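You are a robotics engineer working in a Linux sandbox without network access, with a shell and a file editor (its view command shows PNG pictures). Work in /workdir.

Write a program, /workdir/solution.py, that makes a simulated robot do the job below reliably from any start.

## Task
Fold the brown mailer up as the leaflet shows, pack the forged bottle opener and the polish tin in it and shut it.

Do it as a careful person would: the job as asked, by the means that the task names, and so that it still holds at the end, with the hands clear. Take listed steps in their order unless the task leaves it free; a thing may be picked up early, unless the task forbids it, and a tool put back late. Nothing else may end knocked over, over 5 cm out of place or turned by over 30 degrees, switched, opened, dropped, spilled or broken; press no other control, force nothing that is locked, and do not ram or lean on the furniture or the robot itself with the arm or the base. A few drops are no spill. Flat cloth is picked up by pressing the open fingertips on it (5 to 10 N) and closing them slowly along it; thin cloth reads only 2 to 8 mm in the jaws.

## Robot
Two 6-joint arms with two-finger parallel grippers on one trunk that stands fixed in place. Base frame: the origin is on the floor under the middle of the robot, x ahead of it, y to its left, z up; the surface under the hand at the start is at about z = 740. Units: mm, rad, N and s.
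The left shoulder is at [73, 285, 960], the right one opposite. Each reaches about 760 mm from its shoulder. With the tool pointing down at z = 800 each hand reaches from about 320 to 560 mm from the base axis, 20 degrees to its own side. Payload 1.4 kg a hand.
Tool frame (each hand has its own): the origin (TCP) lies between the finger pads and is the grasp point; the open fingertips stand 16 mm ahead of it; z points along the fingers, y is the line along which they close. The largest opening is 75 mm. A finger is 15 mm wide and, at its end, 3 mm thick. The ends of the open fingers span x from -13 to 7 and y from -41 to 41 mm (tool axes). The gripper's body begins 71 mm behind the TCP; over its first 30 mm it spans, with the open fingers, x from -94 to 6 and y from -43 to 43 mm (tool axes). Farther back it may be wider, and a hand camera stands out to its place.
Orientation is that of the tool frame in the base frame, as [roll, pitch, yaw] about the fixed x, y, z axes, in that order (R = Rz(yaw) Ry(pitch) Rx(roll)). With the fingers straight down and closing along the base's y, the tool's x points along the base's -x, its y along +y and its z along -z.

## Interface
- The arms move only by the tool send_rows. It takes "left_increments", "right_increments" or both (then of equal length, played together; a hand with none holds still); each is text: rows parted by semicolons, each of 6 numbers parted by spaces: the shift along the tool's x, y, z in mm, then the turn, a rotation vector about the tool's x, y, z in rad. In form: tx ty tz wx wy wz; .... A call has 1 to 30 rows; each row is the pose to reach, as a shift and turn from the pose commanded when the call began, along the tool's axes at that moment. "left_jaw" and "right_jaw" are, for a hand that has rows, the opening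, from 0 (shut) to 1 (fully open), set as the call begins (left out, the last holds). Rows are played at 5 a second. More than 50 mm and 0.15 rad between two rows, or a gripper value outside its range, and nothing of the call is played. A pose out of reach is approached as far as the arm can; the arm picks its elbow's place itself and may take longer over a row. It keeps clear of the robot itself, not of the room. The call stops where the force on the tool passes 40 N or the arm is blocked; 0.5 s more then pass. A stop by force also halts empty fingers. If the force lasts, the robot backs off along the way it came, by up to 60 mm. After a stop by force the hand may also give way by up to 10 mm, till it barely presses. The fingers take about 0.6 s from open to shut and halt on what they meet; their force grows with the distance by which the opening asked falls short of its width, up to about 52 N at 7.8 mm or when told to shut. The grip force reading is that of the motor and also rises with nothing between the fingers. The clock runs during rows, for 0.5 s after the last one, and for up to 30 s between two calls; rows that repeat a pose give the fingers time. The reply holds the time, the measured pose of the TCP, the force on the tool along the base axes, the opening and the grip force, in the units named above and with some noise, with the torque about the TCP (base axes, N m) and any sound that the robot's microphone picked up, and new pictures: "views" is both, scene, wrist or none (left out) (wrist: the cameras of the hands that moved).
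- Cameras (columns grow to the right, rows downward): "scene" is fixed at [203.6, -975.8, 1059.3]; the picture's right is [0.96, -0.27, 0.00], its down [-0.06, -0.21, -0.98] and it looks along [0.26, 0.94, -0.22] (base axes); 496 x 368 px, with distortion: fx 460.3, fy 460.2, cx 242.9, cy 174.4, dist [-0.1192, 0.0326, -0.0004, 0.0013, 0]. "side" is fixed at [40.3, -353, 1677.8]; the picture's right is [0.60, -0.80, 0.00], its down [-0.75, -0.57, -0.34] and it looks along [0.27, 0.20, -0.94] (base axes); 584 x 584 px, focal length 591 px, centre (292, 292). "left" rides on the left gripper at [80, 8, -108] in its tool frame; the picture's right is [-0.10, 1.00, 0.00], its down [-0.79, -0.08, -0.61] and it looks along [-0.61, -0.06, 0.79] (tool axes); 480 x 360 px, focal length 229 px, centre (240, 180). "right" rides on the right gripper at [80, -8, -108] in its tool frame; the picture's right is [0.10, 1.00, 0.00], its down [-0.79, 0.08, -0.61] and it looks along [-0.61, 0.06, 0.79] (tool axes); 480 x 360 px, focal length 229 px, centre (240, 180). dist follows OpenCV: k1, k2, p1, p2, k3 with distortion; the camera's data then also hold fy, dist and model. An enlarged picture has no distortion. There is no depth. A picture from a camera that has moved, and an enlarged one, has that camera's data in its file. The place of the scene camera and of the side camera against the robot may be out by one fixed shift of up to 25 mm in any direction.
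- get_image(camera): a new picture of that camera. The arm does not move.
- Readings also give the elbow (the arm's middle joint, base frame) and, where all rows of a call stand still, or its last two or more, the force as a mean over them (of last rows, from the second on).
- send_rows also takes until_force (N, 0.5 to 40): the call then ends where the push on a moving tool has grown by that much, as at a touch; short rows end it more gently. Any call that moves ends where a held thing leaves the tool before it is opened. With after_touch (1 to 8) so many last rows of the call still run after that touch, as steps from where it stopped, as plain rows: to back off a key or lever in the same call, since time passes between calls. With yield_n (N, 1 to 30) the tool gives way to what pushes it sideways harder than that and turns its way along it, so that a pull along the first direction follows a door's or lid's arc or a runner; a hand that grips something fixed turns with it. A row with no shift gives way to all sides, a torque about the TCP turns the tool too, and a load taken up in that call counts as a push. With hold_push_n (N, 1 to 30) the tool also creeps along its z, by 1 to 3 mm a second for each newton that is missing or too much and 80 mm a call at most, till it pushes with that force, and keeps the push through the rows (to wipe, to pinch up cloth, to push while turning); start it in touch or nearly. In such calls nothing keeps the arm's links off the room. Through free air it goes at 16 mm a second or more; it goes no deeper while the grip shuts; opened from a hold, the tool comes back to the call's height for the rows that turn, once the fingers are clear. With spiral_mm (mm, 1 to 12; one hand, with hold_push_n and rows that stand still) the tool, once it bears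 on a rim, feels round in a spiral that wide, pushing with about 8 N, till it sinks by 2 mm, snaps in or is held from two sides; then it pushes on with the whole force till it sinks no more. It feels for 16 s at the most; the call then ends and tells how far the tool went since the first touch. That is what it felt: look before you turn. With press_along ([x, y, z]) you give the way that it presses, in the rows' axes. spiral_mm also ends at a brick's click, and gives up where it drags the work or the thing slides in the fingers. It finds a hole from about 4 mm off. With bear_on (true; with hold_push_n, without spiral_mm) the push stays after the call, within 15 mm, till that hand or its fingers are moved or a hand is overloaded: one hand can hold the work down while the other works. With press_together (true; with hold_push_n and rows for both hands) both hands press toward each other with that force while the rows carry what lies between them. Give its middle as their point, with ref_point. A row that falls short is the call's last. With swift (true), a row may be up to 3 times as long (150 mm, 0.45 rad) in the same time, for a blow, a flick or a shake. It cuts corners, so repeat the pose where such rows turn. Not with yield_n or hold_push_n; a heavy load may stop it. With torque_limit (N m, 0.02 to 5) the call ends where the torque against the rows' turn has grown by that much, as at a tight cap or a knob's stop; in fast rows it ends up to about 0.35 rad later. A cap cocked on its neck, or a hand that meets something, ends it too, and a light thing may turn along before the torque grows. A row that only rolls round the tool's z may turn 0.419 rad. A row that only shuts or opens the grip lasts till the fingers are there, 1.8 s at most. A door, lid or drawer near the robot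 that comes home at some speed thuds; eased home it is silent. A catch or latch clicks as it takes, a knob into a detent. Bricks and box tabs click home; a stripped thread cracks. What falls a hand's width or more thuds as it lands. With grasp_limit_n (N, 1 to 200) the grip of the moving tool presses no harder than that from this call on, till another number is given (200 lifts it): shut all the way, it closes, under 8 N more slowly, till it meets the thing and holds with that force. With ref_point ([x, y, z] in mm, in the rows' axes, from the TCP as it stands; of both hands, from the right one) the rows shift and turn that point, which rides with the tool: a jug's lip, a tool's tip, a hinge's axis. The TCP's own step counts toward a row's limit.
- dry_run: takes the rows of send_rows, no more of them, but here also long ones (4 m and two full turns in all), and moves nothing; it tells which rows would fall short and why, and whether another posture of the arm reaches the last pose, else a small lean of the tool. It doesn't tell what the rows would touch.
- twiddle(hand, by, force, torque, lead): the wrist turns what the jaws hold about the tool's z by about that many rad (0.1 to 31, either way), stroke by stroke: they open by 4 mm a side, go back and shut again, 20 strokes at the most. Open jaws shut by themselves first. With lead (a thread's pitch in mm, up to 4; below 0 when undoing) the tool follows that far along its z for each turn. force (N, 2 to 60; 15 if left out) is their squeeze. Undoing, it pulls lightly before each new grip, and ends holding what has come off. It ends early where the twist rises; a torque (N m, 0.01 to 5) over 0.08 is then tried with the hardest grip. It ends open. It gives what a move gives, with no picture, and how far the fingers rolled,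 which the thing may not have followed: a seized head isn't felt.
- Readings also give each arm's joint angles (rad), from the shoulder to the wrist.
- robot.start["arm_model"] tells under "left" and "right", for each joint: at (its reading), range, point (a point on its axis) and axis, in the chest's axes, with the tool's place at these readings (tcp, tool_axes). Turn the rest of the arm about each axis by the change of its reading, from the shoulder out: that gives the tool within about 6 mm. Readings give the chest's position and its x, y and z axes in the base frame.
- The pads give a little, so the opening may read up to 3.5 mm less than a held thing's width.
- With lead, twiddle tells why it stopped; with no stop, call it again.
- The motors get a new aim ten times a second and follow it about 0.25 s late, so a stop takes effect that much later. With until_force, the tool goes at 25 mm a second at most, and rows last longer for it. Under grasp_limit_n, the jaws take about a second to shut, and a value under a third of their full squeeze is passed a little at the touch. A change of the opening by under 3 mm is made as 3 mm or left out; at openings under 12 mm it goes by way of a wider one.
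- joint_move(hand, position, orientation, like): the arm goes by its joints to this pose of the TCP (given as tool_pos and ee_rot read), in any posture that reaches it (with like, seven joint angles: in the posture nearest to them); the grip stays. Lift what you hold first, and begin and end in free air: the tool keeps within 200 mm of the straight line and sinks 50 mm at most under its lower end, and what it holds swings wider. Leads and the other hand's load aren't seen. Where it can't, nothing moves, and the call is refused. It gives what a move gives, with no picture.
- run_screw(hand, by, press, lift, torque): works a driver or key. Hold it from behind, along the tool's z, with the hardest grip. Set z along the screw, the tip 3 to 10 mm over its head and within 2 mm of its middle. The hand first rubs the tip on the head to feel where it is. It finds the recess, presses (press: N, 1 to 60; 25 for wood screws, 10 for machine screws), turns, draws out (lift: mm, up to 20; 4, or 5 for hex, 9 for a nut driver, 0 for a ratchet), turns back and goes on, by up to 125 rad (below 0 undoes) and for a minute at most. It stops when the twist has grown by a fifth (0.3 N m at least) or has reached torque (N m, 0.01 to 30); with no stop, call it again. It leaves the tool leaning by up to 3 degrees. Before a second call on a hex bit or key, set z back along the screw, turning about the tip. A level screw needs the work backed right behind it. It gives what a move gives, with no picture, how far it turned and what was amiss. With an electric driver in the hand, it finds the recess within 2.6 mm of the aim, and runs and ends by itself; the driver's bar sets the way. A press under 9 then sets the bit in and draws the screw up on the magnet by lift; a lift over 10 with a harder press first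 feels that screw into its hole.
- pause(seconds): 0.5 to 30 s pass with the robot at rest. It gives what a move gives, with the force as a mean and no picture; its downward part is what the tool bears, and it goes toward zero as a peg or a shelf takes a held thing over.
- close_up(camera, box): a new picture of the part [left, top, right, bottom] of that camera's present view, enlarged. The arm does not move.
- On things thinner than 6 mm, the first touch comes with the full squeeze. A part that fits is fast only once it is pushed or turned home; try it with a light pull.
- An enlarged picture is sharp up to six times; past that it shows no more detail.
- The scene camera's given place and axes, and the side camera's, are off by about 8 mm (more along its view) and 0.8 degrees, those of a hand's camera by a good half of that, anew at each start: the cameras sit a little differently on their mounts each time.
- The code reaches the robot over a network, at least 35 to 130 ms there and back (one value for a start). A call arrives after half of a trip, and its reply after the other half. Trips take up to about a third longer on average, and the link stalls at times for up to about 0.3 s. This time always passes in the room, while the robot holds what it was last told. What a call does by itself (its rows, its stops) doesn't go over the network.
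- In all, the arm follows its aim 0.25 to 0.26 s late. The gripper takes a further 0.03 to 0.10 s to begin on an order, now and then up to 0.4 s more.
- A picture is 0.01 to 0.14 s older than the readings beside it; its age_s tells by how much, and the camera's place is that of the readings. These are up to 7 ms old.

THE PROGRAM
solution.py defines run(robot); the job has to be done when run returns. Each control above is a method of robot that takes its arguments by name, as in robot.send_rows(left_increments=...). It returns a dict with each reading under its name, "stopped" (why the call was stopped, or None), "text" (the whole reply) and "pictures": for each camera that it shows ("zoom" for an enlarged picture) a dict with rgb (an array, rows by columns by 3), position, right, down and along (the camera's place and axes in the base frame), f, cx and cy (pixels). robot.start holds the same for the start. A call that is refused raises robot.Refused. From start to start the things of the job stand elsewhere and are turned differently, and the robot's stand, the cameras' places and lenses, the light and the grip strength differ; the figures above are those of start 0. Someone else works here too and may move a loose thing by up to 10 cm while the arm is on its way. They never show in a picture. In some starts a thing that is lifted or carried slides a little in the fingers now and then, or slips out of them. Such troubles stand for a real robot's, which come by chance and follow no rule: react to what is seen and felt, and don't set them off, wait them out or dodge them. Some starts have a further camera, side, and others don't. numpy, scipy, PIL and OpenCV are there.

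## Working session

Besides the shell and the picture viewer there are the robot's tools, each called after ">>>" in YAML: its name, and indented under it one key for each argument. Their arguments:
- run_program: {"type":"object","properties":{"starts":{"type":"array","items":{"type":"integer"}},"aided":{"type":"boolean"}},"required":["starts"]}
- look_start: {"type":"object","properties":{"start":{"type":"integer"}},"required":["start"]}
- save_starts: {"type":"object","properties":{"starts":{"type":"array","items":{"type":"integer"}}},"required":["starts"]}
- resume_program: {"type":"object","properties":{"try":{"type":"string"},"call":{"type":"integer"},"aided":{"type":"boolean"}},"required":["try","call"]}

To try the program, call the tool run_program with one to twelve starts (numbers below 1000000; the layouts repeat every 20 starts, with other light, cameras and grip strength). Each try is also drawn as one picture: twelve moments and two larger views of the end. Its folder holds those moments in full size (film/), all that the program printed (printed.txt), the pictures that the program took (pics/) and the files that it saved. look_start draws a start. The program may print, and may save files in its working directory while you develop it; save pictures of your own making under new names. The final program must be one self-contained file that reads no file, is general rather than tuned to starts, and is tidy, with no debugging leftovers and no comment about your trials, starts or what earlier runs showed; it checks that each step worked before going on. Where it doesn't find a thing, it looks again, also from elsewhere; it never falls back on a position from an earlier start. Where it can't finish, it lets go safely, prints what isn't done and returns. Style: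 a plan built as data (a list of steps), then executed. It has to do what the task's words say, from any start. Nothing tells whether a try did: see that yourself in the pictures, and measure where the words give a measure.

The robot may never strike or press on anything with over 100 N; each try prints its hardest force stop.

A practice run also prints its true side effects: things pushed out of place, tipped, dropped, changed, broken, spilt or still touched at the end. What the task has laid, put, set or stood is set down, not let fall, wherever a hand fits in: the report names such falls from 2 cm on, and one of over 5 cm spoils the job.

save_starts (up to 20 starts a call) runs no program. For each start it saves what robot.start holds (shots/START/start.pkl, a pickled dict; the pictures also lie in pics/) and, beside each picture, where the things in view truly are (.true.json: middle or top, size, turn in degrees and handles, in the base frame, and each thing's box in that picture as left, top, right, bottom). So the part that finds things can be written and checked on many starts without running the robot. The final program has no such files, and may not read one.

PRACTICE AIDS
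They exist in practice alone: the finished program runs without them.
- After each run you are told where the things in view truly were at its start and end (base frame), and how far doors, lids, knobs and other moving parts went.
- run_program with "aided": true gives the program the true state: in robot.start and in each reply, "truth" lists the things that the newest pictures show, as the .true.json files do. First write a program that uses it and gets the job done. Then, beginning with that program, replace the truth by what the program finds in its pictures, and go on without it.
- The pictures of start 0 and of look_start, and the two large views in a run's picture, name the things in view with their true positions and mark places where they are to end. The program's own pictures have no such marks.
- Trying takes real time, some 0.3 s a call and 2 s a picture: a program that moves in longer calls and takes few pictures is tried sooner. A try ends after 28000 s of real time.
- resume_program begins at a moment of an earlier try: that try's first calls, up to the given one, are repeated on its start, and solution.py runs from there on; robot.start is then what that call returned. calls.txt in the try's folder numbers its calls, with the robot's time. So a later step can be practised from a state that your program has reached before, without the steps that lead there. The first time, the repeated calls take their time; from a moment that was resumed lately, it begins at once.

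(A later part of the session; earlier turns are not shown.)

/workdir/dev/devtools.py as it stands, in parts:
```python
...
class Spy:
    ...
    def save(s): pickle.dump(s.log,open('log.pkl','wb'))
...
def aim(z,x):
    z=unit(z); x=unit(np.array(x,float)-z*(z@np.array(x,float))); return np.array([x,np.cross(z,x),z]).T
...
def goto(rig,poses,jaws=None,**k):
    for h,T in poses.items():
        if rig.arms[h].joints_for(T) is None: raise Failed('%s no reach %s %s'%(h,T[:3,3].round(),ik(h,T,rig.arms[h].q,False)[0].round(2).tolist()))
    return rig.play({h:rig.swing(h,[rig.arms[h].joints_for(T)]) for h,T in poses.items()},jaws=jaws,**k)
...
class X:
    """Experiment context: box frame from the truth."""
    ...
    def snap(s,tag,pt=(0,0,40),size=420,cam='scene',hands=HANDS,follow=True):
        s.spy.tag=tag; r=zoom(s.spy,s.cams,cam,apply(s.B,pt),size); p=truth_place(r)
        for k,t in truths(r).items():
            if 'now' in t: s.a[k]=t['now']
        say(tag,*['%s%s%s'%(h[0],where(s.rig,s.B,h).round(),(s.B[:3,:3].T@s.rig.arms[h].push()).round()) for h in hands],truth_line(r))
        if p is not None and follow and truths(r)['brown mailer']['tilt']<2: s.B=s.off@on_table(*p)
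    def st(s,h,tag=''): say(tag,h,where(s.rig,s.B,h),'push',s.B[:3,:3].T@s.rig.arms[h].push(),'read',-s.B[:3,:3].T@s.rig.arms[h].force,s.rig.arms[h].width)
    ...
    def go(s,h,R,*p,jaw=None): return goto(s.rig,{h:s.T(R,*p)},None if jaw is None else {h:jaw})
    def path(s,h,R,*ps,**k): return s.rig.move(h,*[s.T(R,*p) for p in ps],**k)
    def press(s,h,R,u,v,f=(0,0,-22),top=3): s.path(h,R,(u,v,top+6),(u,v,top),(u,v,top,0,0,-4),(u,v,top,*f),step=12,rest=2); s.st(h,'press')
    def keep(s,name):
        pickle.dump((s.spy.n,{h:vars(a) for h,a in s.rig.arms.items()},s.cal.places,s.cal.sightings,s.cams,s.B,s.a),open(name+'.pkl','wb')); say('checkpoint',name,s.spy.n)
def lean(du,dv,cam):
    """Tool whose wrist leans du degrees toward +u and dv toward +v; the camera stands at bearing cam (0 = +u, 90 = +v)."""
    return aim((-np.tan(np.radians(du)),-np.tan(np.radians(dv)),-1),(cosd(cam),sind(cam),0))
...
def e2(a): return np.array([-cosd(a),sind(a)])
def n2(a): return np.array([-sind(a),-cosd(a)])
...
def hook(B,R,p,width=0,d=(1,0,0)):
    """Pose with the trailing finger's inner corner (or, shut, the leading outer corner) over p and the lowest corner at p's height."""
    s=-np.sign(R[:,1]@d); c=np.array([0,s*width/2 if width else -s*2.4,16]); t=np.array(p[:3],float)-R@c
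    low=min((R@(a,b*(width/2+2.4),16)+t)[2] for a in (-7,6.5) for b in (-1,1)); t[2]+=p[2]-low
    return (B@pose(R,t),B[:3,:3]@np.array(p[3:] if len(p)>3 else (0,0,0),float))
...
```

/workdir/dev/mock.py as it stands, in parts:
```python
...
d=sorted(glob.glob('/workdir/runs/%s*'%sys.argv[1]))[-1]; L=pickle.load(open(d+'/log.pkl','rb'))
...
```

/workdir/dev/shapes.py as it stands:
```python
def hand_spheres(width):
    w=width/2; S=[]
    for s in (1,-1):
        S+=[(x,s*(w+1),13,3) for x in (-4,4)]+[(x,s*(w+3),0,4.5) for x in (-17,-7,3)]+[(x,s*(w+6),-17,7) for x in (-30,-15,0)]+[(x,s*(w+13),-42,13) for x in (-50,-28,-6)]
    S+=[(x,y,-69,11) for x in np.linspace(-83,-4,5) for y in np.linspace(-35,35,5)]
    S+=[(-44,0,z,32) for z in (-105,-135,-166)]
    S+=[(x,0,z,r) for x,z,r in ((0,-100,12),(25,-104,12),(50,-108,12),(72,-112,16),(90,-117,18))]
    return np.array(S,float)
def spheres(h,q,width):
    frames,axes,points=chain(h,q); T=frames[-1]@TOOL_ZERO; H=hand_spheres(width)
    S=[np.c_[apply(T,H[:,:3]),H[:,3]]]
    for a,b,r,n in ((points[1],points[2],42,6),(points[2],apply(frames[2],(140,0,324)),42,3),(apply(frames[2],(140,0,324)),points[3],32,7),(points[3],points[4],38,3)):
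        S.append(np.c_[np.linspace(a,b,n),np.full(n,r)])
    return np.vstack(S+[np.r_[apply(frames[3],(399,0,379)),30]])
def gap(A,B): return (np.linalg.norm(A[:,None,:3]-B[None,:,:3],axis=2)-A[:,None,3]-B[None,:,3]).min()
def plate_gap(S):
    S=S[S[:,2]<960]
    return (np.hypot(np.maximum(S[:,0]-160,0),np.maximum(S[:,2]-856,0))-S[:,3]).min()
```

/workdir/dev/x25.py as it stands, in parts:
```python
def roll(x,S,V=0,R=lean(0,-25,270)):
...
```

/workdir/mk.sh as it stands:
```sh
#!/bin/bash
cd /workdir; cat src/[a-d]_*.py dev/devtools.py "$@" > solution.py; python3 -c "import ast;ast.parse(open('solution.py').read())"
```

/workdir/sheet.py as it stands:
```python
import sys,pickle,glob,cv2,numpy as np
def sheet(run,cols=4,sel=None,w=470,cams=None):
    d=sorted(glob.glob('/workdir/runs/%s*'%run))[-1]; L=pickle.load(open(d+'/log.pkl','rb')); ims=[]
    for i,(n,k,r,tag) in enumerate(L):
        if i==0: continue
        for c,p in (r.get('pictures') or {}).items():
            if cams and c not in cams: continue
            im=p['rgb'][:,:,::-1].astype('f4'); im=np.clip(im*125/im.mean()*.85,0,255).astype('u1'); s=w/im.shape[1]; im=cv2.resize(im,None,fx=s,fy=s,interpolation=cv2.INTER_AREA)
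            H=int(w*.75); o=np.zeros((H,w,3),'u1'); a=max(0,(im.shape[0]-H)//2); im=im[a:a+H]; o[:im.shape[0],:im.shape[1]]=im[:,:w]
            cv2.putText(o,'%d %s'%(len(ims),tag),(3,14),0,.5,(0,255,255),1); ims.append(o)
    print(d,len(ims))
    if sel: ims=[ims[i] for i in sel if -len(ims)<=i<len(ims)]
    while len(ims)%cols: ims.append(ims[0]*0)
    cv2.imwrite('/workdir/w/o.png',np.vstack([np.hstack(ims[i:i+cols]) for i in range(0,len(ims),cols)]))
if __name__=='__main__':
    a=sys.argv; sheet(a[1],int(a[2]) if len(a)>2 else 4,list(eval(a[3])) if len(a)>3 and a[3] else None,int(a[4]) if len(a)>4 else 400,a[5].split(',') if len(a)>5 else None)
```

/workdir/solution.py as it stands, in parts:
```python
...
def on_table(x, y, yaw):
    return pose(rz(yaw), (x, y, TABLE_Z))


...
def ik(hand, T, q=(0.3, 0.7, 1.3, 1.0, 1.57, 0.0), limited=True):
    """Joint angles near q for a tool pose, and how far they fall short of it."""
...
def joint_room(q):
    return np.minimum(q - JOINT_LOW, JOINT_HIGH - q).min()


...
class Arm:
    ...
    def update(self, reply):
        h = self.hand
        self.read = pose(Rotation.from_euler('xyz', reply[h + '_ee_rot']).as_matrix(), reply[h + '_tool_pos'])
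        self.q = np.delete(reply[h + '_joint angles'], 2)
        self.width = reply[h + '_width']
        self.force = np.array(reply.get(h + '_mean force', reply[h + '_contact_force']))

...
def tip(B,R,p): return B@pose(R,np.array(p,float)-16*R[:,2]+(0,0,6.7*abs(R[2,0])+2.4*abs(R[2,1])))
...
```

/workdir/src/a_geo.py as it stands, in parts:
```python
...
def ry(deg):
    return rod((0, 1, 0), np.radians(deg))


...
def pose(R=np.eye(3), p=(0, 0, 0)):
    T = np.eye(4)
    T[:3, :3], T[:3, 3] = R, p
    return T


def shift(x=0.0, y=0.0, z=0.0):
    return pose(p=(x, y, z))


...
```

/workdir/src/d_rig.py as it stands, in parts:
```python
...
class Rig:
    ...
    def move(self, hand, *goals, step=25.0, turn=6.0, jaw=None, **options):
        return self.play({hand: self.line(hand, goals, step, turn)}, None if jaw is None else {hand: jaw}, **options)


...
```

>>> resume_program:
  try: "045_start4"
  call: 104
  aided: true

```text
start 4: the program ran to its end; ended at 225 s after 29 calls; force stops 0; side effects: wares box left side is still touched; wares box left inner is still touched; picture: runs/046_start4/film.png
truly, at the start (base frame, mm): brown mailer middle [350.0, -43.0, 741.0], turned -95.0 degrees; forged bottle opener middle [582.0, -356.0, 750.0], turned -98.0 degrees; brown mailer inside top [354.0, -43.0, 743.0], turned -95.0 degrees; polish tin middle [524.0, 154.0, 750.0], turned -44.0 degrees; brown mailer left inner wall middle [365.0, 141.0, 741.0], turned to 0.0 degrees (shut 90.0, open 0.0); brown mailer right inner wall middle [335.0, -227.0, 741.0], turned to 0.0 degrees (shut 90.0, open 0.0); brown mailer left wall top middle [362.0, 111.0, 741.0], turned to 0.0 degrees (shut 90.0, open 0.0); brown mailer right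 wall top middle [337.0, -197.0, 741.0], turned to 0.0 degrees (shut 90.0, open 0.0); brown mailer left front ear middle [278.0, 83.0, 741.0], turned to -0.0 degrees (shut 90.0, open 0.0); brown mailer left outer wall middle [360.0, 82.0, 741.0], turned to -0.0 degrees (shut 90.0, open 0.0); brown mailer right front ear middle [259.0, -156.0, 741.0], turned to -0.0 degrees (shut 90.0, open 0.0); brown mailer right outer wall middle [340.0, -168.0, 741.0], turned to -0.0 degrees (shut 90.0, open 0.0); brown mailer left back ear middle [441.0, 70.0, 741.0], turned to 0.0 degrees (shut 90.0, open 0.0)
truly, at the end (base frame, mm): brown mailer middle [345.0, -46.0, 741.0], turned -97.0 degrees; forged bottle opener middle [582.0, -356.0, 750.0], turned -98.0 degrees; brown mailer inside top [349.0, -47.0, 743.0], turned -97.0 degrees; polish tin middle [524.0, 154.0, 750.0], turned -44.0 degrees; brown mailer left front ear middle [323.0, 53.0, 769.0], turned to 89.1 degrees (shut 90.0, open 0.0); brown mailer left inner wall middle [356.0, 35.0, 777.0], turned to 104.4 degrees (shut 90.0, open 0.0); brown mailer left outer wall middle [358.0, 53.0, 768.0], turned to 87.5 degrees (shut 90.0, open 0.0); brown mailer left wall top middle [358.0, 51.0, 797.0], turned to 46.2 degrees (shut 90.0, open 0.0); brown mailer front wall middle [287.0, -39.0, 768.0], turned to 83.9 degrees (shut 90.0, open 0.0); brown mailer left back ear middle [442.0, 62.0, 742.0], turned to 1.1 degrees (shut 90.0, open 0.0); brown mailer back wall middle [428.0, -57.0, 742.0], turned to 0.0 degrees (shut 90.0, open 0.0); brown mailer left lid wing middle [524.0, 38.0, 742.0], turned to 0.9 degrees (shut 90.0, open 0.0); brown mailer lid middle [509.0, -67.0, 742.0], turned to -0.0 degrees (shut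 90.0, open 0.0); brown mailer right front ear middle [266.0, -156.0, 766.0], turned to -13.1 degrees (shut 90.0, open 0.0); brown mailer right outer wall middle [329.0, -170.0, 742.0], turned to 0.0 degrees (shut 90.0, open 0.0); brown mailer right back ear middle [411.0, -175.0, 742.0], turned to 0.0 degrees (shut 90.0, open 0.0)
truly, parts that move: brown mailer left inner wall turns from 90 (shut) to 0 (open) degrees: 0 at the start, 0 to 132.9 on the way, 104.4 at the end; brown mailer right inner wall turns from 90 (shut) to 0 (open) degrees: 0 at the start, 0 to 0 on the way, -0 at the end; brown mailer left wall top turns from 90 (shut) to 0 (open) degrees: 0 at the start, 0 to 59.8 on the way, 46.2 at the end; brown mailer right wall top turns from 90 (shut) to 0 (open) degrees: 0 at the start, 0 to 0 on the way, -0 at the end; brown mailer left front ear turns from 90 (shut) to 0 (open) degrees: -0 at the start, -27.9 to 160.1 on the way, 89.1 at the end; brown mailer left outer wall turns from 90 (shut) to 0 (open) degrees: -0 at the start, -0.1 to 91.5 on the way, 87.5 at the end; brown mailer right front ear turns from 90 (shut) to 0 (open) degrees: -0 at the start, -27.9 to -0 on the way, -13.1 at the end; brown mailer right outer wall turns from 90 (shut) to 0 (open) degrees: -0 at the start, -0 to -0 on the way, 0 at the end
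```

```bash
cd /workdir; cat $(ls -d runs/* | tail -1)/say.txt
```

```text
110 l[-82. -26.  46.][-1.  0. -3.] r[ 7. 18.  9.][  1.   0. -20.] [348.0, -42.0, 741.0] yaw -95 tilt 0 | front 83, Lfront ear 95, Linner 95, Louter 87, Lwall top 23, Rfront ear -13
 left [-90.7 -27.1  25.6] push [ 2.3  1.3 -4.2] read [ 1.2  1.  -4.6] 14.2
pinched l[-91. -27.  26.][ 2.  1. -4.] r[ 8. 18.  8.][  1.  -0. -20.] [347.0, -42.0, 741.0] yaw -95 tilt 0 | front 84, Lfront ear 90, Linner 127, Louter 90, Lwall top 41, Rfront ear -13
checkpoint pinched 114
above l[-88. -26.  25.][ 1.  0. -1.] r[-95.  38.  75.][-0. -0. -0.] [348.0, -48.0, 744.0] yaw -95 tilt 1 | front 84, Lback ear 1, Lfront ear 90, Linner 122, Louter 90, Lwall top 58, Rfront ear -13
press 5 l[-92. -26.  25.][ 1.  0. -1.] r[-96.  37.  60.][ 2.  0. -4.] [347.0, -50.0, 743.0] yaw -95 tilt 1 | front 84, Lback ear 1, Lfront ear 90, Linner 121, Louter 90, Lwall top 58, Rfront ear -13
press 10 l[-94. -26.  25.][ 1.  0. -1.] r[-99.  37.  61.][ 4.  1. -8.] [347.0, -50.0, 743.0] yaw -95 tilt 1 | front 84, Lback ear 1, Lfront ear 90, Linner 121, Louter 90, Lwall top 59, Rfront ear -13
press 15 l[-94. -26.  25.][ 1.  0. -1.] r[-101.   36.   63.][  4.   1. -13.] [347.0, -50.0, 743.0] yaw -95 tilt 1 | front 84, Lback ear 1, Lfront ear 90, Linner 121, Louter 90, Lwall top 59, Rfront ear -13
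press 22 l[-93. -25.  25.][ 0.  0. -1.] r[-101.   36.   65.][  5.   1. -20.] [347.0, -50.0, 742.0] yaw -95 tilt 0 | front 84, Lback ear 1, Lfront ear 90, Linner 120, Louter 90, Lwall top 59, Rfront ear -13
press 30 l[-93. -25.  25.][ 0.  0. -1.] r[-104.   34.   64.][  8.   3. -26.] [347.0, -50.0, 741.0] yaw -95 tilt 0 | front 84, Lback ear 1, Lfront ear 90, Linner 120, Louter 90, Lwall top 59, Rfront ear -13
checkpoint pressed 127
 left [-92.4 -25.5  25.4] push [-0.3  0.8 -1.3] read [ 2.9  2.6 -1.6] 8.4
hard l[-92. -25.  25.][-0.  1. -1.] r[-104.   34.   64.][  8.   3. -26.] [347.0, -50.0, 741.0] yaw -95 tilt 0 | front 84, Lback ear 1, Lfront ear 90, Linner 120, Louter 90, Lwall top 60, Rfront ear -13
opened l[-90. -25.  25.][-1.  0.  1.] r[-103.   34.   64.][  8.   3. -26.] [347.0, -50.0, 741.0] yaw -95 tilt 0 | front 84, Lback ear 1, Lfront ear 94, Linner 100, Louter 91, Lwall top 59, Rfront ear -13
off l[-90. -24.  25.][-1. -0.  1.] r[-92.  38.  89.][1. 0. 0.] [345.0, -46.0, 741.0] yaw -97 tilt 0 | front 84, Lback ear 1, Lfront ear 89, Linner 104, Louter 88, Lwall top 46, Rfront ear -13
checkpoint end 133
```

```bash
cd /workdir; python3 sheet.py 046 3 '[1,2,3,7,9,10]' 520
```

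```text
/workdir/runs/046_start4 11
```

View /workdir/w/o.png

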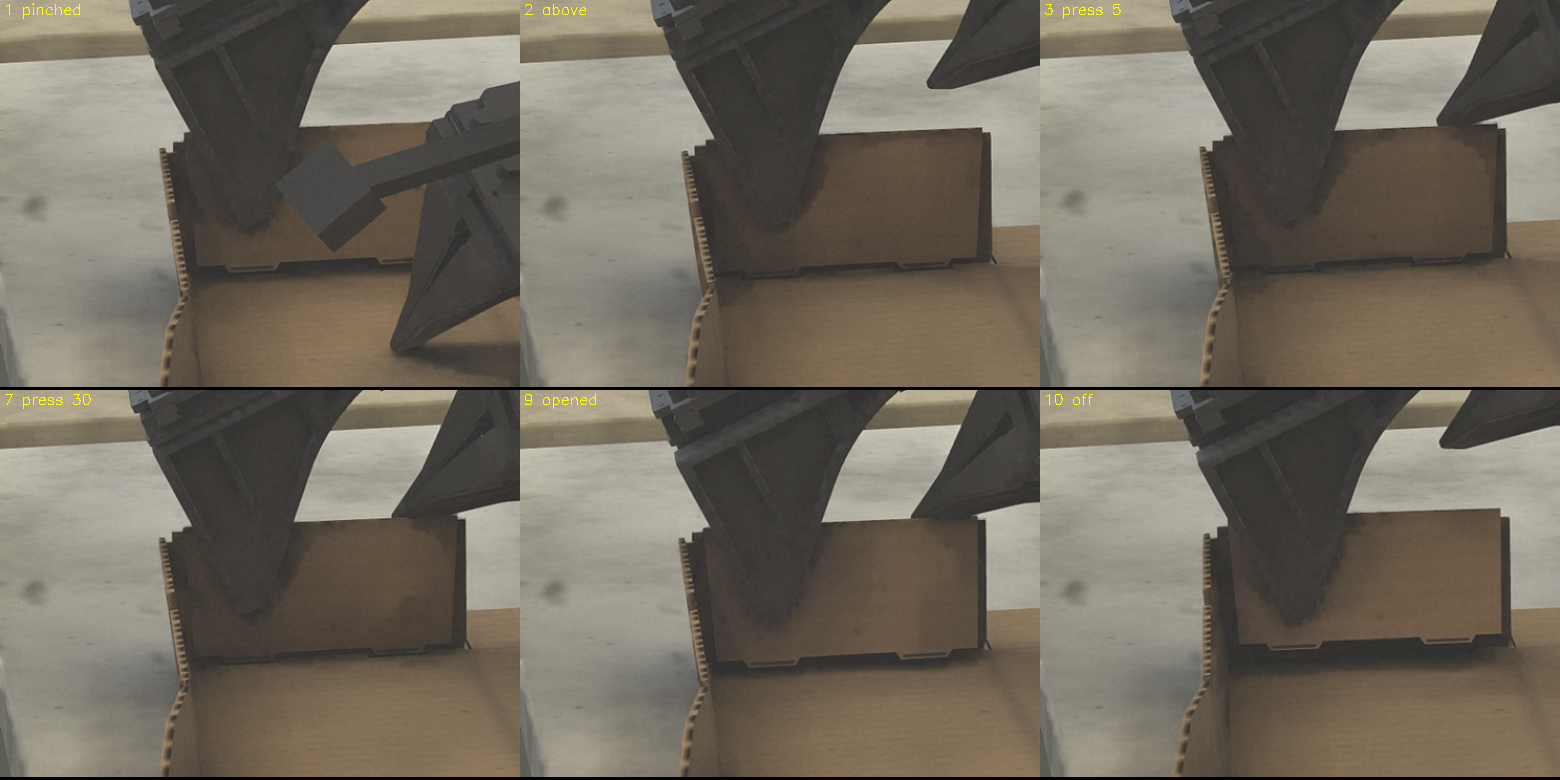

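```bash
cd /workdir; cat > dev/x26.py <<'E'
def run(robot):
    x=X(robot,'/workdir/runs/046_start4/pinched.pkl'); rig=x.rig
    try:
        RH=lean(40,20,-60); R=lean(0,-25,270)
        def S(t): x.snap(t,(-100,0,40),200)
        x.path('left',R,(-93,-25,18),jaw=0,rest=4); S('low')
        RP=lean(25,35,-10)
        x.path('right',RH,(10,18,3),(10,18,70),step=15); x.path('right',RP,(-30,38,85),step=15); S('above')
        x.path('left',R,(-95,-25,18),jaw=12,rest=6,grasp_limit_n=200); x.st('left'); S('loose')
        x.path('right',RP,(-93,38,72),step=15)
        for f in (5,10,15,22,30):
            x.path('right',RP,(-93,38,57,0,0,-f),step=5,rest=3); S('press %d'%f)
        x.keep('pressed')
        x.path('left',R,(-95,-25,18),jaw=0,rest=8,grasp_limit_n=25); x.st('left'); S('hard')
        x.path('left',R,(-95,-25,18),jaw=30,rest=8); S('opened')
        x.path('right',RP,(-93,38,57),(-80,38,85),step=10); S('off')
    finally: x.keep('end'); x.spy.save()
E
./mk.sh dev/x26.py; python3 dev/mock.py 046 10 2>&1 | tail
```

```text
FAILED the right hand does not reach [389. -15. 840.] ["x.path('right',RH,(10,18,3),(10,18,70),step=15); x.path('right',RP,(-30,38,85),step=15); S('above')"]
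ok 2 calls 4 s
```

>>> resume_program:
  try: "046_start4"
  call: 114
  aided: true

```text
start 4: the program crashed; ended at 208 s after 3 calls; force stops 0; side effects: wares box left side is still touched; wares box left inner is still touched; picture: runs/047_start4/film.png
truly, at the start (base frame, mm): brown mailer middle [350.0, -43.0, 741.0], turned -95.0 degrees; forged bottle opener middle [582.0, -356.0, 750.0], turned -98.0 degrees; brown mailer inside top [354.0, -43.0, 743.0], turned -95.0 degrees; polish tin middle [524.0, 154.0, 750.0], turned -44.0 degrees; brown mailer left inner wall middle [365.0, 141.0, 741.0], turned to 0.0 degrees (shut 90.0, open 0.0); brown mailer right inner wall middle [335.0, -227.0, 741.0], turned to 0.0 degrees (shut 90.0, open 0.0); brown mailer left wall top middle [362.0, 111.0, 741.0], turned to 0.0 degrees (shut 90.0, open 0.0); brown mailer right wall top middle [337.0, -197.0, 741.0], turned to 0.0 degrees (shut 90.0, open 0.0); brown mailer left front ear middle [278.0, 83.0, 741.0], turned to -0.0 degrees (shut 90.0, open 0.0); brown mailer left outer wall middle [360.0, 82.0, 741.0], turned to -0.0 degrees (shut 90.0, open 0.0); brown mailer right front ear middle [259.0, -156.0, 741.0], turned to -0.0 degrees (shut 90.0, open 0.0); brown mailer right outer wall middle [340.0, -168.0, 741.0], turned to -0.0 degrees (shut 90.0, open 0.0); brown mailer left back ear middle [441.0, 70.0, 741.0], turned to 0.0 degrees (shut 90.0, open 0.0)
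truly, at the end (base frame, mm): brown mailer middle [347.0, -42.0, 741.0], turned -95.0 degrees; forged bottle opener middle [582.0, -356.0, 750.0], turned -98.0 degrees; brown mailer inside top [351.0, -42.0, 743.0], turned -95.0 degrees; polish tin middle [524.0, 154.0, 750.0], turned -44.0 degrees; brown mailer left front ear middle [322.0, 56.0, 769.0], turned to 89.9 degrees (shut 90.0, open 0.0); brown mailer left inner wall middle [356.0, 50.0, 772.0], turned to 121.3 degrees (shut 90.0, open 0.0); brown mailer left outer wall middle [356.0, 56.0, 768.0], turned to 90.5 degrees (shut 90.0, open 0.0); brown mailer left wall top middle [356.0, 52.0, 796.0], turned to 58.0 degrees (shut 90.0, open 0.0); brown mailer front wall middle [288.0, -37.0, 768.0], turned to 83.9 degrees (shut 90.0, open 0.0); brown mailer back wall middle [430.0, -49.0, 742.0], turned to 0.0 degrees (shut 90.0, open 0.0); brown mailer left back ear middle [440.0, 70.0, 742.0], turned to 0.0 degrees (shut 90.0, open 0.0); brown mailer right outer wall middle [336.0, -167.0, 742.0], turned to 0.0 degrees (shut 90.0, open 0.0); brown mailer right back ear middle [418.0, -168.0, 742.0], turned to 0.0 degrees (shut 90.0, open 0.0); brown mailer right front ear middle [272.0, -155.0, 766.0], turned to -13.1 degrees (shut 90.0, open 0.0); brown mailer right wall top middle [334.0, -196.0, 742.0], turned to -0.0 degrees (shut 90.0, open 0.0); brown mailer lid middle [511.0, -57.0, 742.0], turned to -0.0 degrees (shut 90.0, open 0.0)
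truly, parts that move: brown mailer left inner wall turns from 90 (shut) to 0 (open) degrees: 0 at the start, 0 to 132.9 on the way, 121.3 at the end; brown mailer right inner wall turns from 90 (shut) to 0 (open) degrees: 0 at the start, 0 to 0 on the way, 0 at the end; brown mailer left wall top turns from 90 (shut) to 0 (open) degrees: 0 at the start, 0 to 58 on the way, 58 at the end; brown mailer right wall top turns from 90 (shut) to 0 (open) degrees: 0 at the start, 0 to 0 on the way, -0 at the end; brown mailer left front ear turns from 90 (shut) to 0 (open) degrees: -0 at the start, -0 to 102.2 on the way, 89.9 at the end; brown mailer left outer wall turns from 90 (shut) to 0 (open) degrees: -0 at the start, -0 to 91.5 on the way, 90.5 at the end; brown mailer right front ear turns from 90 (shut) to 0 (open) degrees: -0 at the start, -13.2 to -0 on the way, -13.1 at the end; brown mailer right outer wall turns from 90 (shut) to 0 (open) degrees: -0 at the start, -0 to -0 on the way, 0 at the end
Traceback (most recent call last):
  File "solution.py", line 742, in run
    x.path('right',RH,(10,18,3),(10,18,70),step=15); x.path('right',RP,(-30,38,85),step=15); S('above')
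                                                     ~~~~~~^^^^^^^^^^^^^^^^^^^^^^^^^^^^^^^^
  File "solution.py", line 665, in path
    def path(s,h,R,*ps,**k): return s.rig.move(h,*[s.T(R,*p) for p in ps],**k)
                                    ~~~~~~~~~~^^^^^^^^^^^^^^^^^^^^^^^^^^^^^^^^
  File "solution.py", line 556, in move
    return self.play({hand: self.line(hand, goals, step, turn)}, None if jaw is None else {hand: jaw}, **options)
                            ~~~~~~~~~^^^^^^^^^^^^^^^^^^^^^^^^^
  File "solution.py", line 516, in line
    raise Failed(f'the {hand} hand does not reach {T[:3, 3].round()}')
<run_path>.Failed: the right hand does not reach [389. -15. 840.]
```

```bash
cd /workdir; cat $(ls -d runs/* | tail -1)/say.txt
```

```text
low l[-94. -25.  22.][ 1.  1. -4.] r[ 8. 18.  8.][  1.  -0. -20.] [347.0, -42.0, 741.0] yaw -95 tilt 0 | front 84, Lfront ear 90, Linner 123, Louter 91, Lwall top 57, Rfront ear -13
checkpoint end 117
```

```bash
cd /workdir; cat > /tmp/t.py <<'E'
import runpy,numpy as np
G=runpy.run_path('/workdir/solution.py'); globals().update({k:v for k,v in G.items() if not k.startswith('__')})
exec(open('/workdir/dev/shapes.py').read())
B=on_table(350,-43,-95)
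ql,e=ik('left',tip(B,lean(0,-25,270),(-95,-25,18))); SL=spheres('left',ql,12)
for du in (15,25,35,45):
  for dv in (15,25,35):
    o=[]
    for cam in (-90,-60,-30,0,30):
      T=tip(B,lean(du,dv,cam),(-93,38,57)); q,e=ik('right',T); S=spheres('right',q,0)
      T2=tip(B,lean(du,dv,cam),(-93,38,75)); q2,e2=ik('right',T2)
      o.append('%4d'%min(gap(S,SL),gap(spheres('right',q2,0),SL)) if max(e,e2)<1 and joint_room(q)>.08 else '   -')
    print(du,dv,*o)
E
python3 /tmp/t.py
```

```text
15 15  -37    5    3   -2  -18
15 25    -    -    -    -    -
15 35    -    -    -    -    -
25 15  -14   13    3   -5  -16
25 25   -2    -    -    7   -3
25 35    -    -    -    -    -
35 15   10   12    1   -5  -15
35 25   16   20   13    4   -6
35 35    -    -    -   18    7
45 15   17   10    0   -3  -19
45 25   24   19   11    7  -12
45 35   28   27   22   16    2
```

```bash
cd /workdir; cat > dev/x27.py <<'E'
exec(open('/workdir/dev/x25.py').read().split('def run')[0])
def pry(x,S,V=-15):
    rig=x.rig; R=lean(-35,0,350)
    def E(u,w,fu=0,fw=0): return (x.B@pose(R,np.array([u,V,w])-R@(6.5,0,16)),x.B[:3,:3]@np.array([fu,0,fw]))
    goto(rig,{'left':E(-225,60)[0]},{'left':0}); rig.move('left',E(-220,12),E(-218,7.5,0,-1.5),step=12,rest=2); S('down')
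    rig.move('left',E(-200,7.5,1,-1),E(-195,14,2,1),step=5); S('under')
    rig.move('left',E(-178,14,3,0),E(-166,11,4,0),step=5); S('in')
    rig.move('left',E(-164,12,7,5),step=5,rest=2); S('load')
    rig.move('left',E(-160,18,7,5),step=5,rest=2); S('pry')
    rig.move('left',E(-154,22,7,3),step=5,rest=2); S('pry2')
    rig.move('left',E(-170,20),E(-215,30),E(-220,60),step=15); S('off')
def run(robot):
    x=X(robot,'/workdir/runs/045_start4/flap.pkl'); rig=x.rig
    try:
        RH=lean(40,20,-60); R=lean(0,-25,270)
        def S(t): x.snap(t,(-130,0,30),200)
        x.go('left',lean(-35,0,350),-235,-15,70,jaw=0)
        x.path('right',RH,(10,18,3),(10,18,40),(-125,35,40),step=20); x.press('right',RH,-125,35,(0,0,-20))
        pry(x,S)
        x.path('right',RH,(-125,35,3),(-120,35,40),(10,18,40),step=20); x.press('right',RH,10,18,(0,0,-20))
        x.go('left',R,-235,0,80,jaw=50); S('ready')
        x.keep('pried')
    finally: x.keep('end'); x.spy.save()
E
./mk.sh dev/x27.py; python3 dev/mock.py 045 31 2>&1 | tail
```

```text
ok 14 calls 34 s
```

>>> resume_program:
  try: "045_start4"
  call: 104
  aided: true

```text
start 4: the program crashed; ended at 205 s after 12 calls; force stops 1, the hardest at 40 N; side effects: wares box left side is still touched; wares box left inner is still touched; picture: runs/048_start4/film.png
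truly, at the start (base frame, mm): brown mailer middle [350.0, -43.0, 741.0], turned -95.0 degrees; forged bottle opener middle [582.0, -356.0, 750.0], turned -98.0 degrees; brown mailer inside top [354.0, -43.0, 743.0], turned -95.0 degrees; polish tin middle [524.0, 154.0, 750.0], turned -44.0 degrees; brown mailer left inner wall middle [365.0, 141.0, 741.0], turned to 0.0 degrees (shut 90.0, open 0.0); brown mailer right inner wall middle [335.0, -227.0, 741.0], turned to 0.0 degrees (shut 90.0, open 0.0); brown mailer left wall top middle [362.0, 111.0, 741.0], turned to 0.0 degrees (shut 90.0, open 0.0); brown mailer right wall top middle [337.0, -197.0, 741.0], turned to 0.0 degrees (shut 90.0, open 0.0); brown mailer left front ear middle [278.0, 83.0, 741.0], turned to -0.0 degrees (shut 90.0, open 0.0); brown mailer left outer wall middle [360.0, 82.0, 741.0], turned to -0.0 degrees (shut 90.0, open 0.0); brown mailer right front ear middle [259.0, -156.0, 741.0], turned to -0.0 degrees (shut 90.0, open 0.0); brown mailer right outer wall middle [340.0, -168.0, 741.0], turned to -0.0 degrees (shut 90.0, open 0.0); brown mailer left back ear middle [441.0, 70.0, 741.0], turned to 0.0 degrees (shut 90.0, open 0.0)
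truly, at the end (base frame, mm): brown mailer middle [393.0, -68.0, 742.0], turned -75.0 degrees; forged bottle opener middle [582.0, -356.0, 750.0], turned -98.0 degrees; brown mailer inside top [397.0, -67.0, 743.0], turned -75.0 degrees; polish tin middle [524.0, 154.0, 750.0], turned -44.0 degrees; brown mailer left inner wall middle [348.0, 98.0, 767.0], turned to 28.7 degrees (shut 90.0, open 0.0); brown mailer left outer wall middle [360.0, 52.0, 742.0], turned to 0.3 degrees (shut 90.0, open 0.0); brown mailer left wall top middle [352.0, 81.0, 744.0], turned to 26.6 degrees (shut 90.0, open 0.0); brown mailer left back ear middle [440.0, 69.0, 742.0], turned to 0.1 degrees (shut 90.0, open 0.0); brown mailer left front ear middle [335.0, 12.0, 770.0], turned to 95.0 degrees (shut 90.0, open 0.0); brown mailer left lid wing middle [525.0, 78.0, 742.0], turned to 0.1 degrees (shut 90.0, open 0.0); brown mailer back wall middle [473.0, -46.0, 741.0], turned to 0.2 degrees (shut 90.0, open 0.0); brown mailer front wall middle [336.0, -84.0, 768.0], turned to 83.4 degrees (shut 90.0, open 0.0); brown mailer lid middle [552.0, -25.0, 742.0], turned to 0.0 degrees (shut 90.0, open 0.0); brown mailer tuck flap middle [627.0, -4.0, 742.0], turned to 0.0 degrees (shut 90.0, open 0.0); brown mailer right back ear middle [504.0, -162.0, 742.0], turned to 0.0 degrees (shut 90.0, open 0.0); brown mailer right outer wall middle [426.0, -189.0, 742.0], turned to 0.0 degrees (shut 90.0, open 0.0)
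truly, parts that move: brown mailer left inner wall turns from 90 (shut) to 0 (open) degrees: 0 at the start, 0 to 28.7 on the way, 28.7 at the end; brown mailer right inner wall turns from 90 (shut) to 0 (open) degrees: 0 at the start, 0 to 0 on the way, 0 at the end; brown mailer left wall top turns from 90 (shut) to 0 (open) degrees: 0 at the start, 0 to 26.6 on the way, 26.6 at the end; brown mailer right wall top turns from 90 (shut) to 0 (open) degrees: 0 at the start, 0 to 0 on the way, -0 at the end; brown mailer left front ear turns from 90 (shut) to 0 (open) degrees: -0 at the start, -0 to 95.3 on the way, 95 at the end; brown mailer left outer wall turns from 90 (shut) to 0 (open) degrees: -0 at the start, -0.1 to 0.4 on the way, 0.3 at the end; brown mailer right front ear turns from 90 (shut) to 0 (open) degrees: -0 at the start, -13.2 to -0 on the way, -13.2 at the end; brown mailer right outer wall turns from 90 (shut) to 0 (open) degrees: -0 at the start, -0 to -0 on the way, 0 at the end
Traceback (most recent call last):
  File "solution.py", line 753, in run
    pry(x,S)
    ~~~^^^^^
  File "solution.py", line 743, in pry
    rig.move('left',E(-160,18,7,5),step=5,rest=2); S('pry')
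    ~~~~~~~~^^^^^^^^^^^^^^^^^^^^^^^^^^^^^^^^^^^^^
  File "solution.py", line 556, in move
    return self.play({hand: self.line(hand, goals, step, turn)}, None if jaw is None else {hand: jaw}, **options)
                            ~~~~~~~~~^^^^^^^^^^^^^^^^^^^^^^^^^
  File "solution.py", line 516, in line
    raise Failed(f'the {hand} hand does not reach {T[:3, 3].round()}')
<run_path>.Failed: the left hand does not reach [326. 102. 767.]
```

```bash
cd /workdir; cat $(ls -d runs/* | tail -1)/say.txt
```

```text
press right [-126.1   32.9    8.2] push [  1.4   0.3 -19.8] read [ -0.1  -3.  -22.7] 0.0
down l[-224.  -17.    3.][ 0.  0. -1.] r[-126.   33.    9.][  2.   0. -20.] [348.0, -42.0, 741.0] yaw -95 tilt 0 | front 83, Lfront ear 95, Linner 8, Lwall top 4
  !! 111 stopped in row 4 (left hand): the force on the tool passed its limit at 40 N (the readings are from after the stop); the commanded pose is now the measured one []
under l[-217.  -15.    4.][ 0.  0. -0.] r[-132.   32.   17.][  2.   0. -23.] [348.0, -42.0, 741.0] yaw -95 tilt 0 | front 83, Lfront ear 95, Linner 8, Lwall top 4
in l[-170.  -22.    7.][ 4.  3. -1.] r[-128.   30.   17.][ -0.   0. -24.] [368.0, -58.0, 742.0] yaw -85 tilt 0 | front 83, Lfront ear 95, Linner 24, Lwall top 16
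load l[-160.  -20.   19.][4. 3. 2.] r[-138.   31.   17.][ -1.   1. -24.] [393.0, -68.0, 742.0] yaw -75 tilt 0 | front 83, Lfront ear 95, Linner 29, Lwall top 27
checkpoint end 116
```

```bash
cd /workdir; cat > dev/x28.py <<'E'
exec(open('/workdir/dev/x25.py').read().split('def run')[0])
def pry(x,S,V=-15,pull=9):
    rig=x.rig; R=lean(-45,0,270); W=16
    def H(u,w): return hook(x.B,R,(u,V,w),W)
    def G(r,i,f=0):
        p=np.array([-151.2,1.5])+6.8*e2(r)+30*e2(r+i); d=e2(r+i); Rr=aim((-d[0],0,-d[1]),(0,-1,0))
        return (x.B@pose(Rr,np.array([p[0],V,p[1]])-16*Rr[:,2]),x.B[:3,:3]@(f*np.array([d[0],0,d[1]])))
    goto(rig,{'left':H(-222,50)[0]},{'left':W}); rig.move('left',H(-220,12),H(-217,4.5),step=12,rest=2); S('down')
    rig.move('left',H(-200,4.5),H(-190,12),G(12,33),step=5); S('under')
    rig.move('left',G(12,33),jaw=0,rest=8,grasp_limit_n=25); S('pinch')
    rig.move('left',G(14,36,pull),G(30,40,pull),turn=4); S('70')
    rig.move('left',G(65,40,pull),turn=4,rest=2); S('105')
    rig.move('left',G(40,28,0),turn=6); rig.move('left',G(35,22,0),jaw=25,rest=6,grasp_limit_n=200); rig.move('left',G(35,22,0)[0]@shift(z=-45)); S('off')
def run(robot):
    x=X(robot,'/workdir/runs/045_start4/flap.pkl'); rig=x.rig
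    try:
        RH=lean(40,20,-60); R=lean(0,-25,270)
        def S(t): x.snap(t,(-130,0,30),200)
        x.go('left',lean(-45,0,270),-235,-15,70,jaw=16)
        x.path('right',RH,(10,18,3),(10,18,40),(-130,35,40),step=20); x.press('right',RH,-130,35,(0,0,-22))
        pry(x,S)
        x.path('right',RH,(-130,35,3),(-120,35,40),(10,18,40),step=20); x.press('right',RH,10,18,(0,0,-20))
        x.go('left',R,-250,0,80,jaw=50); S('ready')
        x.keep('pried')
        w=roll(x,S,0,R)
        x.keep('pinched')
        x.path('left',R,(-95,0,w,0,0,-8),rest=3); S('down')
        x.path('left',R,(-95,0,w),jaw=30,rest=8); S('opened')
    finally: x.keep('end'); x.spy.save()
E
./mk.sh dev/x28.py; python3 dev/mock.py 045 31 2>&1 | tail
```

```text
call 9 {'arms': -17} {'left': array([338.,  92., 796.])}
call 10 {'arms': -3} {'left': array([344., 129., 789.])}
ok 25 calls 56 s
```

```bash
cd /workdir; sed -i 's/V=-15,pull/V=-25,pull/; s/G(30,40,pull)/G(28,37,pull)/; s/G(65,40,pull)/G(48,37,pull)/; s/G(40,28,0)/G(30,26,0)/; s/G(35,22,0)/G(26,22,0)/g; s/RH=lean(40,20,-60); R=/RH=lean(46,20,-60); R=/' dev/x28.py; ./mk.sh dev/x28.py; python3 dev/mock.py 045 31 2>&1 | tail
```

```text
ok 25 calls 55 s
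```

>>> resume_program:
  try: "045_start4"
  call: 104
  aided: true

```text
start 4: the program ran to its end; ended at 242 s after 36 calls; force stops 0; side effects: wares box is still touched; picture: runs/049_start4/film.png
truly, at the start (base frame, mm): brown mailer middle [350.0, -43.0, 741.0], turned -95.0 degrees; forged bottle opener middle [582.0, -356.0, 750.0], turned -98.0 degrees; brown mailer inside top [354.0, -43.0, 743.0], turned -95.0 degrees; polish tin middle [524.0, 154.0, 750.0], turned -44.0 degrees; brown mailer left inner wall middle [365.0, 141.0, 741.0], turned to 0.0 degrees (shut 90.0, open 0.0); brown mailer right inner wall middle [335.0, -227.0, 741.0], turned to 0.0 degrees (shut 90.0, open 0.0); brown mailer left wall top middle [362.0, 111.0, 741.0], turned to 0.0 degrees (shut 90.0, open 0.0); brown mailer right wall top middle [337.0, -197.0, 741.0], turned to 0.0 degrees (shut 90.0, open 0.0); brown mailer left front ear middle [278.0, 83.0, 741.0], turned to -0.0 degrees (shut 90.0, open 0.0); brown mailer left outer wall middle [360.0, 82.0, 741.0], turned to -0.0 degrees (shut 90.0, open 0.0); brown mailer right front ear middle [259.0, -156.0, 741.0], turned to -0.0 degrees (shut 90.0, open 0.0); brown mailer right outer wall middle [340.0, -168.0, 741.0], turned to -0.0 degrees (shut 90.0, open 0.0); brown mailer left back ear middle [441.0, 70.0, 741.0], turned to 0.0 degrees (shut 90.0, open 0.0)
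truly, at the end (base frame, mm): brown mailer middle [344.0, -52.0, 741.0], turned -94.0 degrees; forged bottle opener middle [582.0, -356.0, 750.0], turned -98.0 degrees; brown mailer inside top [348.0, -53.0, 743.0], turned -94.0 degrees; polish tin middle [524.0, 154.0, 750.0], turned -44.0 degrees; brown mailer left front ear middle [318.0, 46.0, 768.0], turned to 88.3 degrees (shut 90.0, open 0.0); brown mailer left outer wall middle [353.0, 72.0, 745.0], turned to 6.9 degrees (shut 90.0, open 0.0); brown mailer back wall middle [427.0, -58.0, 741.0], turned to 0.0 degrees (shut 90.0, open 0.0); brown mailer left wall top middle [355.0, 101.0, 750.0], turned to 28.2 degrees (shut 90.0, open 0.0); brown mailer left inner wall middle [357.0, 122.0, 770.0], turned to 10.0 degrees (shut 90.0, open 0.0); brown mailer front wall middle [286.0, -48.0, 768.0], turned to 86.5 degrees (shut 90.0, open 0.0); brown mailer left back ear middle [434.0, 61.0, 741.0], turned to 0.0 degrees (shut 90.0, open 0.0); brown mailer right outer wall middle [335.0, -177.0, 742.0], turned to 0.1 degrees (shut 90.0, open 0.0); brown mailer right back ear middle [417.0, -178.0, 742.0], turned to 0.3 degrees (shut 90.0, open 0.0); brown mailer right front ear middle [272.0, -166.0, 766.0], turned to -13.1 degrees (shut 90.0, open 0.0); brown mailer lid middle [508.0, -64.0, 742.0], turned to 0.3 degrees (shut 90.0, open 0.0); brown mailer right wall top middle [333.0, -207.0, 742.0], turned to 0.1 degrees (shut 90.0, open 0.0)
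truly, parts that move: brown mailer left inner wall turns from 90 (shut) to 0 (open) degrees: 0 at the start, 0 to 26.2 on the way, 10 at the end; brown mailer right inner wall turns from 90 (shut) to 0 (open) degrees: 0 at the start, 0 to 0 on the way, 0 at the end; brown mailer left wall top turns from 90 (shut) to 0 (open) degrees: 0 at the start, 0 to 61.7 on the way, 28.2 at the end; brown mailer right wall top turns from 90 (shut) to 0 (open) degrees: 0 at the start, 0 to 0.1 on the way, 0.1 at the end; brown mailer left front ear turns from 90 (shut) to 0 (open) degrees: -0 at the start, -0 to 99.5 on the way, 88.3 at the end; brown mailer left outer wall turns from 90 (shut) to 0 (open) degrees: -0 at the start, -0.2 to 6.9 on the way, 6.9 at the end; brown mailer right front ear turns from 90 (shut) to 0 (open) degrees: -0 at the start, -13.2 to -0 on the way, -13.1 at the end; brown mailer right outer wall turns from 90 (shut) to 0 (open) degrees: -0 at the start, -0 to 0.1 on the way, 0.1 at the end
```

```bash
cd /workdir; cat $(ls -d runs/* | tail -1)/say.txt
```

```text
press right [-132.2   31.5    9.4] push [  2.6   0.8 -21.4] read [  0.2  -0.9 -23.4] 0.0
down l[-210.  -29.   11.][-2. -0.  2.] r[-132.   31.   10.][  3.   1. -21.] [348.0, -42.0, 742.0] yaw -95 tilt 0 | front 83, Lfront ear 95, Linner 8, Lwall top 4
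under l[-179.  -26.   20.][-4. -0.  4.] r[-132.   31.   10.][  3.   1. -21.] [348.0, -42.0, 742.0] yaw -95 tilt 0 | front 83, Lfront ear 95, Linner 20, Lwall top 14
pinch l[-178.  -26.   22.][-4.  0.  4.] r[-133.   31.   10.][  3.   1. -21.] [348.0, -42.0, 742.0] yaw -95 tilt 0 | front 83, Lfront ear 95, Linner 26, Lwall top 18
70 l[-170.  -25.   31.][-4. -0.  9.] r[-132.   32.    9.][  2.   1. -22.] [347.0, -41.0, 742.0] yaw -96 tilt 0 | front 83, Lfront ear 95, Linner 26, Lwall top 39
105 l[-157.  -27.   37.][-1.  0.  8.] r[-132.   31.   10.][  2.   1. -22.] [347.0, -41.0, 743.0] yaw -96 tilt 1 | back 2, front 83, Lfront ear 95, Linner 23, Lwall top 62
off l[-208.  -29.   55.][-4.  0.  6.] r[-133.   31.   11.][  3.   1. -22.] [347.0, -41.0, 742.0] yaw -96 tilt 0 | front 83, Lfront ear 95, Linner 12, Lwall top 29
press right [ 7.1 17.4  8.3] push [  2.6   0.4 -19.1] read [ -0.6  -1.9 -21.9] 0.0
ready l[-249.   -2.   81.][-1. -1.  3.] r[ 7. 17.  8.][  3.   0. -19.] [344.0, -52.0, 741.0] yaw -94 tilt 0 | front 83, Lfront ear 95, Linner 9, Lwall top 23, Rfront ear -13
checkpoint pried 126
110 l[-86.  -6.  42.][-1.  0.  0.] r[-4. 19.  9.][  3.   0. -19.] [344.0, -52.0, 741.0] yaw -94 tilt 0 | front 83, Lfront ear 95, Linner 10, Louter 7, Lwall top 28, Rfront ear -13
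 left [-89.2  -1.1  25.2] push [ 1.6  0.6 -2.2] read [ 0.5 -0.4 -0.1] 2.4
pinched l[-89.  -1.  25.][ 2.  1. -2.] r[-4. 19.  9.][  3.   0. -19.] [344.0, -52.0, 741.0] yaw -94 tilt 0 | front 83, Lfront ear 94, Linner 10, Louter 7, Lwall top 28, Rfront ear -13
checkpoint pinched 136
down l[-93.   3.  23.][-1. -2. -2.] r[-3. 19.  9.][  3.   0. -19.] [344.0, -52.0, 741.0] yaw -94 tilt 0 | front 86, Lfront ear 88, Linner 10, Louter 7, Lwall top 28, Rfront ear -13
opened l[-96.  -1.  23.][-0. -1.  2.] r[-3. 19.  9.][  3.   0. -19.] [344.0, -52.0, 741.0] yaw -94 tilt 0 | front 86, Lfront ear 88, Linner 10, Louter 7, Lwall top 28, Rfront ear -13
checkpoint end 140
```

```bash
cd /workdir; cat > dev/x29.py <<'E'
def roll(x,S,V=0,dv=-25):
    rig=x.rig
    def G(p,du,W,f=(0,0)):
        R=ry(du)@lean(0,dv,270); s=np.sign(R[0,1]); c=np.array([0,s*W/2,16])
        return (x.B@pose(R,np.array([p[0],V,p[1]])-R@c),x.B[:3,:3]@np.array([f[0],0,f[1]]))
    def Q(o,a,b,r=30,off=3.5):
        return np.array([-98.2,1.5])+53*e2(o)+6.8*e2(o+a)+r*e2(o+a+b)+off*n2(o+a+b)
    def M(W,*g,**k):
        for i in range(2):
            if rig.move('left',*g,jaw=W,step=8,**k): break
    goto(rig,{'left':G((-225,50),-45,0)[0]},{'left':0}); rig.move('left',G((-212,14),-45,0),step=15)
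    M(0,G((-190,14),-45,0),G(Q(8,30,15),-45,0),G(Q(25,35,18),-45,0),G(Q(45,35,18),-35,0)); S('45')
    M(0,G(Q(65,35,18),-15,0),G(Q(80,35,18),0,0)); S('80')
    M(40,G(Q(85,35,18),0,40),rest=2); S('85')
    M(40,G(Q(89,55,18),0,40,(1,-1)),G(Q(89,75,18),0,40,(1,-2)),G(Q(89,90,20),0,40,(1,-3))); S('110')
    x.keep('over')
    for b in (35,50,65):
        p=Q(89,90,b,off=1.5); W=p[0]+100; M(W,G(p,0,W,(3,-4))); S('%d'%b)
    rig.move('left',G((-95,20),0,0,(3,-2)),jaw=0,rest=8,grasp_limit_n=15); x.st('left'); S('pinched')
    x.keep('pinched')
    rig.move('left',G((-95,20),0,0,(0,-8)),rest=3); S('down')
    rig.move('left',G((-95,20),0,0),jaw=30,rest=8); S('opened')
def run(robot):
    x=X(robot,'/workdir/runs/049_start4/pried.pkl'); rig=x.rig
    try:
        def S(t): x.snap(t,(-100,0,40),220,hands=['left'])
        roll(x,S)
    finally: x.keep('end'); x.spy.save()
E
./mk.sh dev/x29.py; python3 dev/mock.py 049 22 2>&1 | tail
```

```text
ok 12 calls 23 s
```

>>> resume_program:
  try: "049_start4"
  call: 126
  aided: true

```text
start 4: the program ran to its end; ended at 244 s after 22 calls; force stops 0; side effects: wares box is still touched; picture: runs/050_start4/film.png
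truly, at the start (base frame, mm): brown mailer middle [350.0, -43.0, 741.0], turned -95.0 degrees; forged bottle opener middle [582.0, -356.0, 750.0], turned -98.0 degrees; brown mailer inside top [354.0, -43.0, 743.0], turned -95.0 degrees; polish tin middle [524.0, 154.0, 750.0], turned -44.0 degrees; brown mailer left inner wall middle [365.0, 141.0, 741.0], turned to 0.0 degrees (shut 90.0, open 0.0); brown mailer right inner wall middle [335.0, -227.0, 741.0], turned to 0.0 degrees (shut 90.0, open 0.0); brown mailer left wall top middle [362.0, 111.0, 741.0], turned to 0.0 degrees (shut 90.0, open 0.0); brown mailer right wall top middle [337.0, -197.0, 741.0], turned to 0.0 degrees (shut 90.0, open 0.0); brown mailer left front ear middle [278.0, 83.0, 741.0], turned to -0.0 degrees (shut 90.0, open 0.0); brown mailer left outer wall middle [360.0, 82.0, 741.0], turned to -0.0 degrees (shut 90.0, open 0.0); brown mailer right front ear middle [259.0, -156.0, 741.0], turned to -0.0 degrees (shut 90.0, open 0.0); brown mailer right outer wall middle [340.0, -168.0, 741.0], turned to -0.0 degrees (shut 90.0, open 0.0); brown mailer left back ear middle [441.0, 70.0, 741.0], turned to 0.0 degrees (shut 90.0, open 0.0)
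truly, at the end (base frame, mm): brown mailer middle [344.0, -52.0, 741.0], turned -94.0 degrees; forged bottle opener middle [582.0, -356.0, 750.0], turned -98.0 degrees; brown mailer inside top [348.0, -53.0, 743.0], turned -94.0 degrees; polish tin middle [524.0, 154.0, 750.0], turned -44.0 degrees; brown mailer left front ear middle [318.0, 45.0, 768.0], turned to 88.6 degrees (shut 90.0, open 0.0); brown mailer left outer wall middle [353.0, 72.0, 744.0], turned to 5.9 degrees (shut 90.0, open 0.0); brown mailer left wall top middle [355.0, 101.0, 749.0], turned to 30.9 degrees (shut 90.0, open 0.0); brown mailer back wall middle [427.0, -58.0, 741.0], turned to 0.0 degrees (shut 90.0, open 0.0); brown mailer left inner wall middle [357.0, 122.0, 770.0], turned to 9.9 degrees (shut 90.0, open 0.0); brown mailer front wall middle [286.0, -48.0, 768.0], turned to 87.1 degrees (shut 90.0, open 0.0); brown mailer left back ear middle [434.0, 61.0, 741.0], turned to 0.0 degrees (shut 90.0, open 0.0); brown mailer right outer wall middle [335.0, -177.0, 742.0], turned to 0.1 degrees (shut 90.0, open 0.0); brown mailer right back ear middle [417.0, -178.0, 742.0], turned to 0.3 degrees (shut 90.0, open 0.0); brown mailer right front ear middle [272.0, -166.0, 766.0], turned to -13.1 degrees (shut 90.0, open 0.0); brown mailer lid middle [508.0, -64.0, 742.0], turned to 0.3 degrees (shut 90.0, open 0.0); brown mailer right wall top middle [333.0, -207.0, 742.0], turned to 0.1 degrees (shut 90.0, open 0.0)
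truly, parts that move: brown mailer left inner wall turns from 90 (shut) to 0 (open) degrees: 0 at the start, 0 to 26.2 on the way, 9.9 at the end; brown mailer right inner wall turns from 90 (shut) to 0 (open) degrees: 0 at the start, 0 to 0 on the way, 0 at the end; brown mailer left wall top turns from 90 (shut) to 0 (open) degrees: 0 at the start, 0 to 61.7 on the way, 30.9 at the end; brown mailer right wall top turns from 90 (shut) to 0 (open) degrees: 0 at the start, 0 to 0.1 on the way, 0.1 at the end; brown mailer left front ear turns from 90 (shut) to 0 (open) degrees: -0 at the start, -0 to 97.5 on the way, 88.6 at the end; brown mailer left outer wall turns from 90 (shut) to 0 (open) degrees: -0 at the start, -0.2 to 23.5 on the way, 5.9 at the end; brown mailer right front ear turns from 90 (shut) to 0 (open) degrees: -0 at the start, -13.2 to -0 on the way, -13.1 at the end; brown mailer right outer wall turns from 90 (shut) to 0 (open) degrees: -0 at the start, -0 to 0.1 on the way, 0.1 at the end
```

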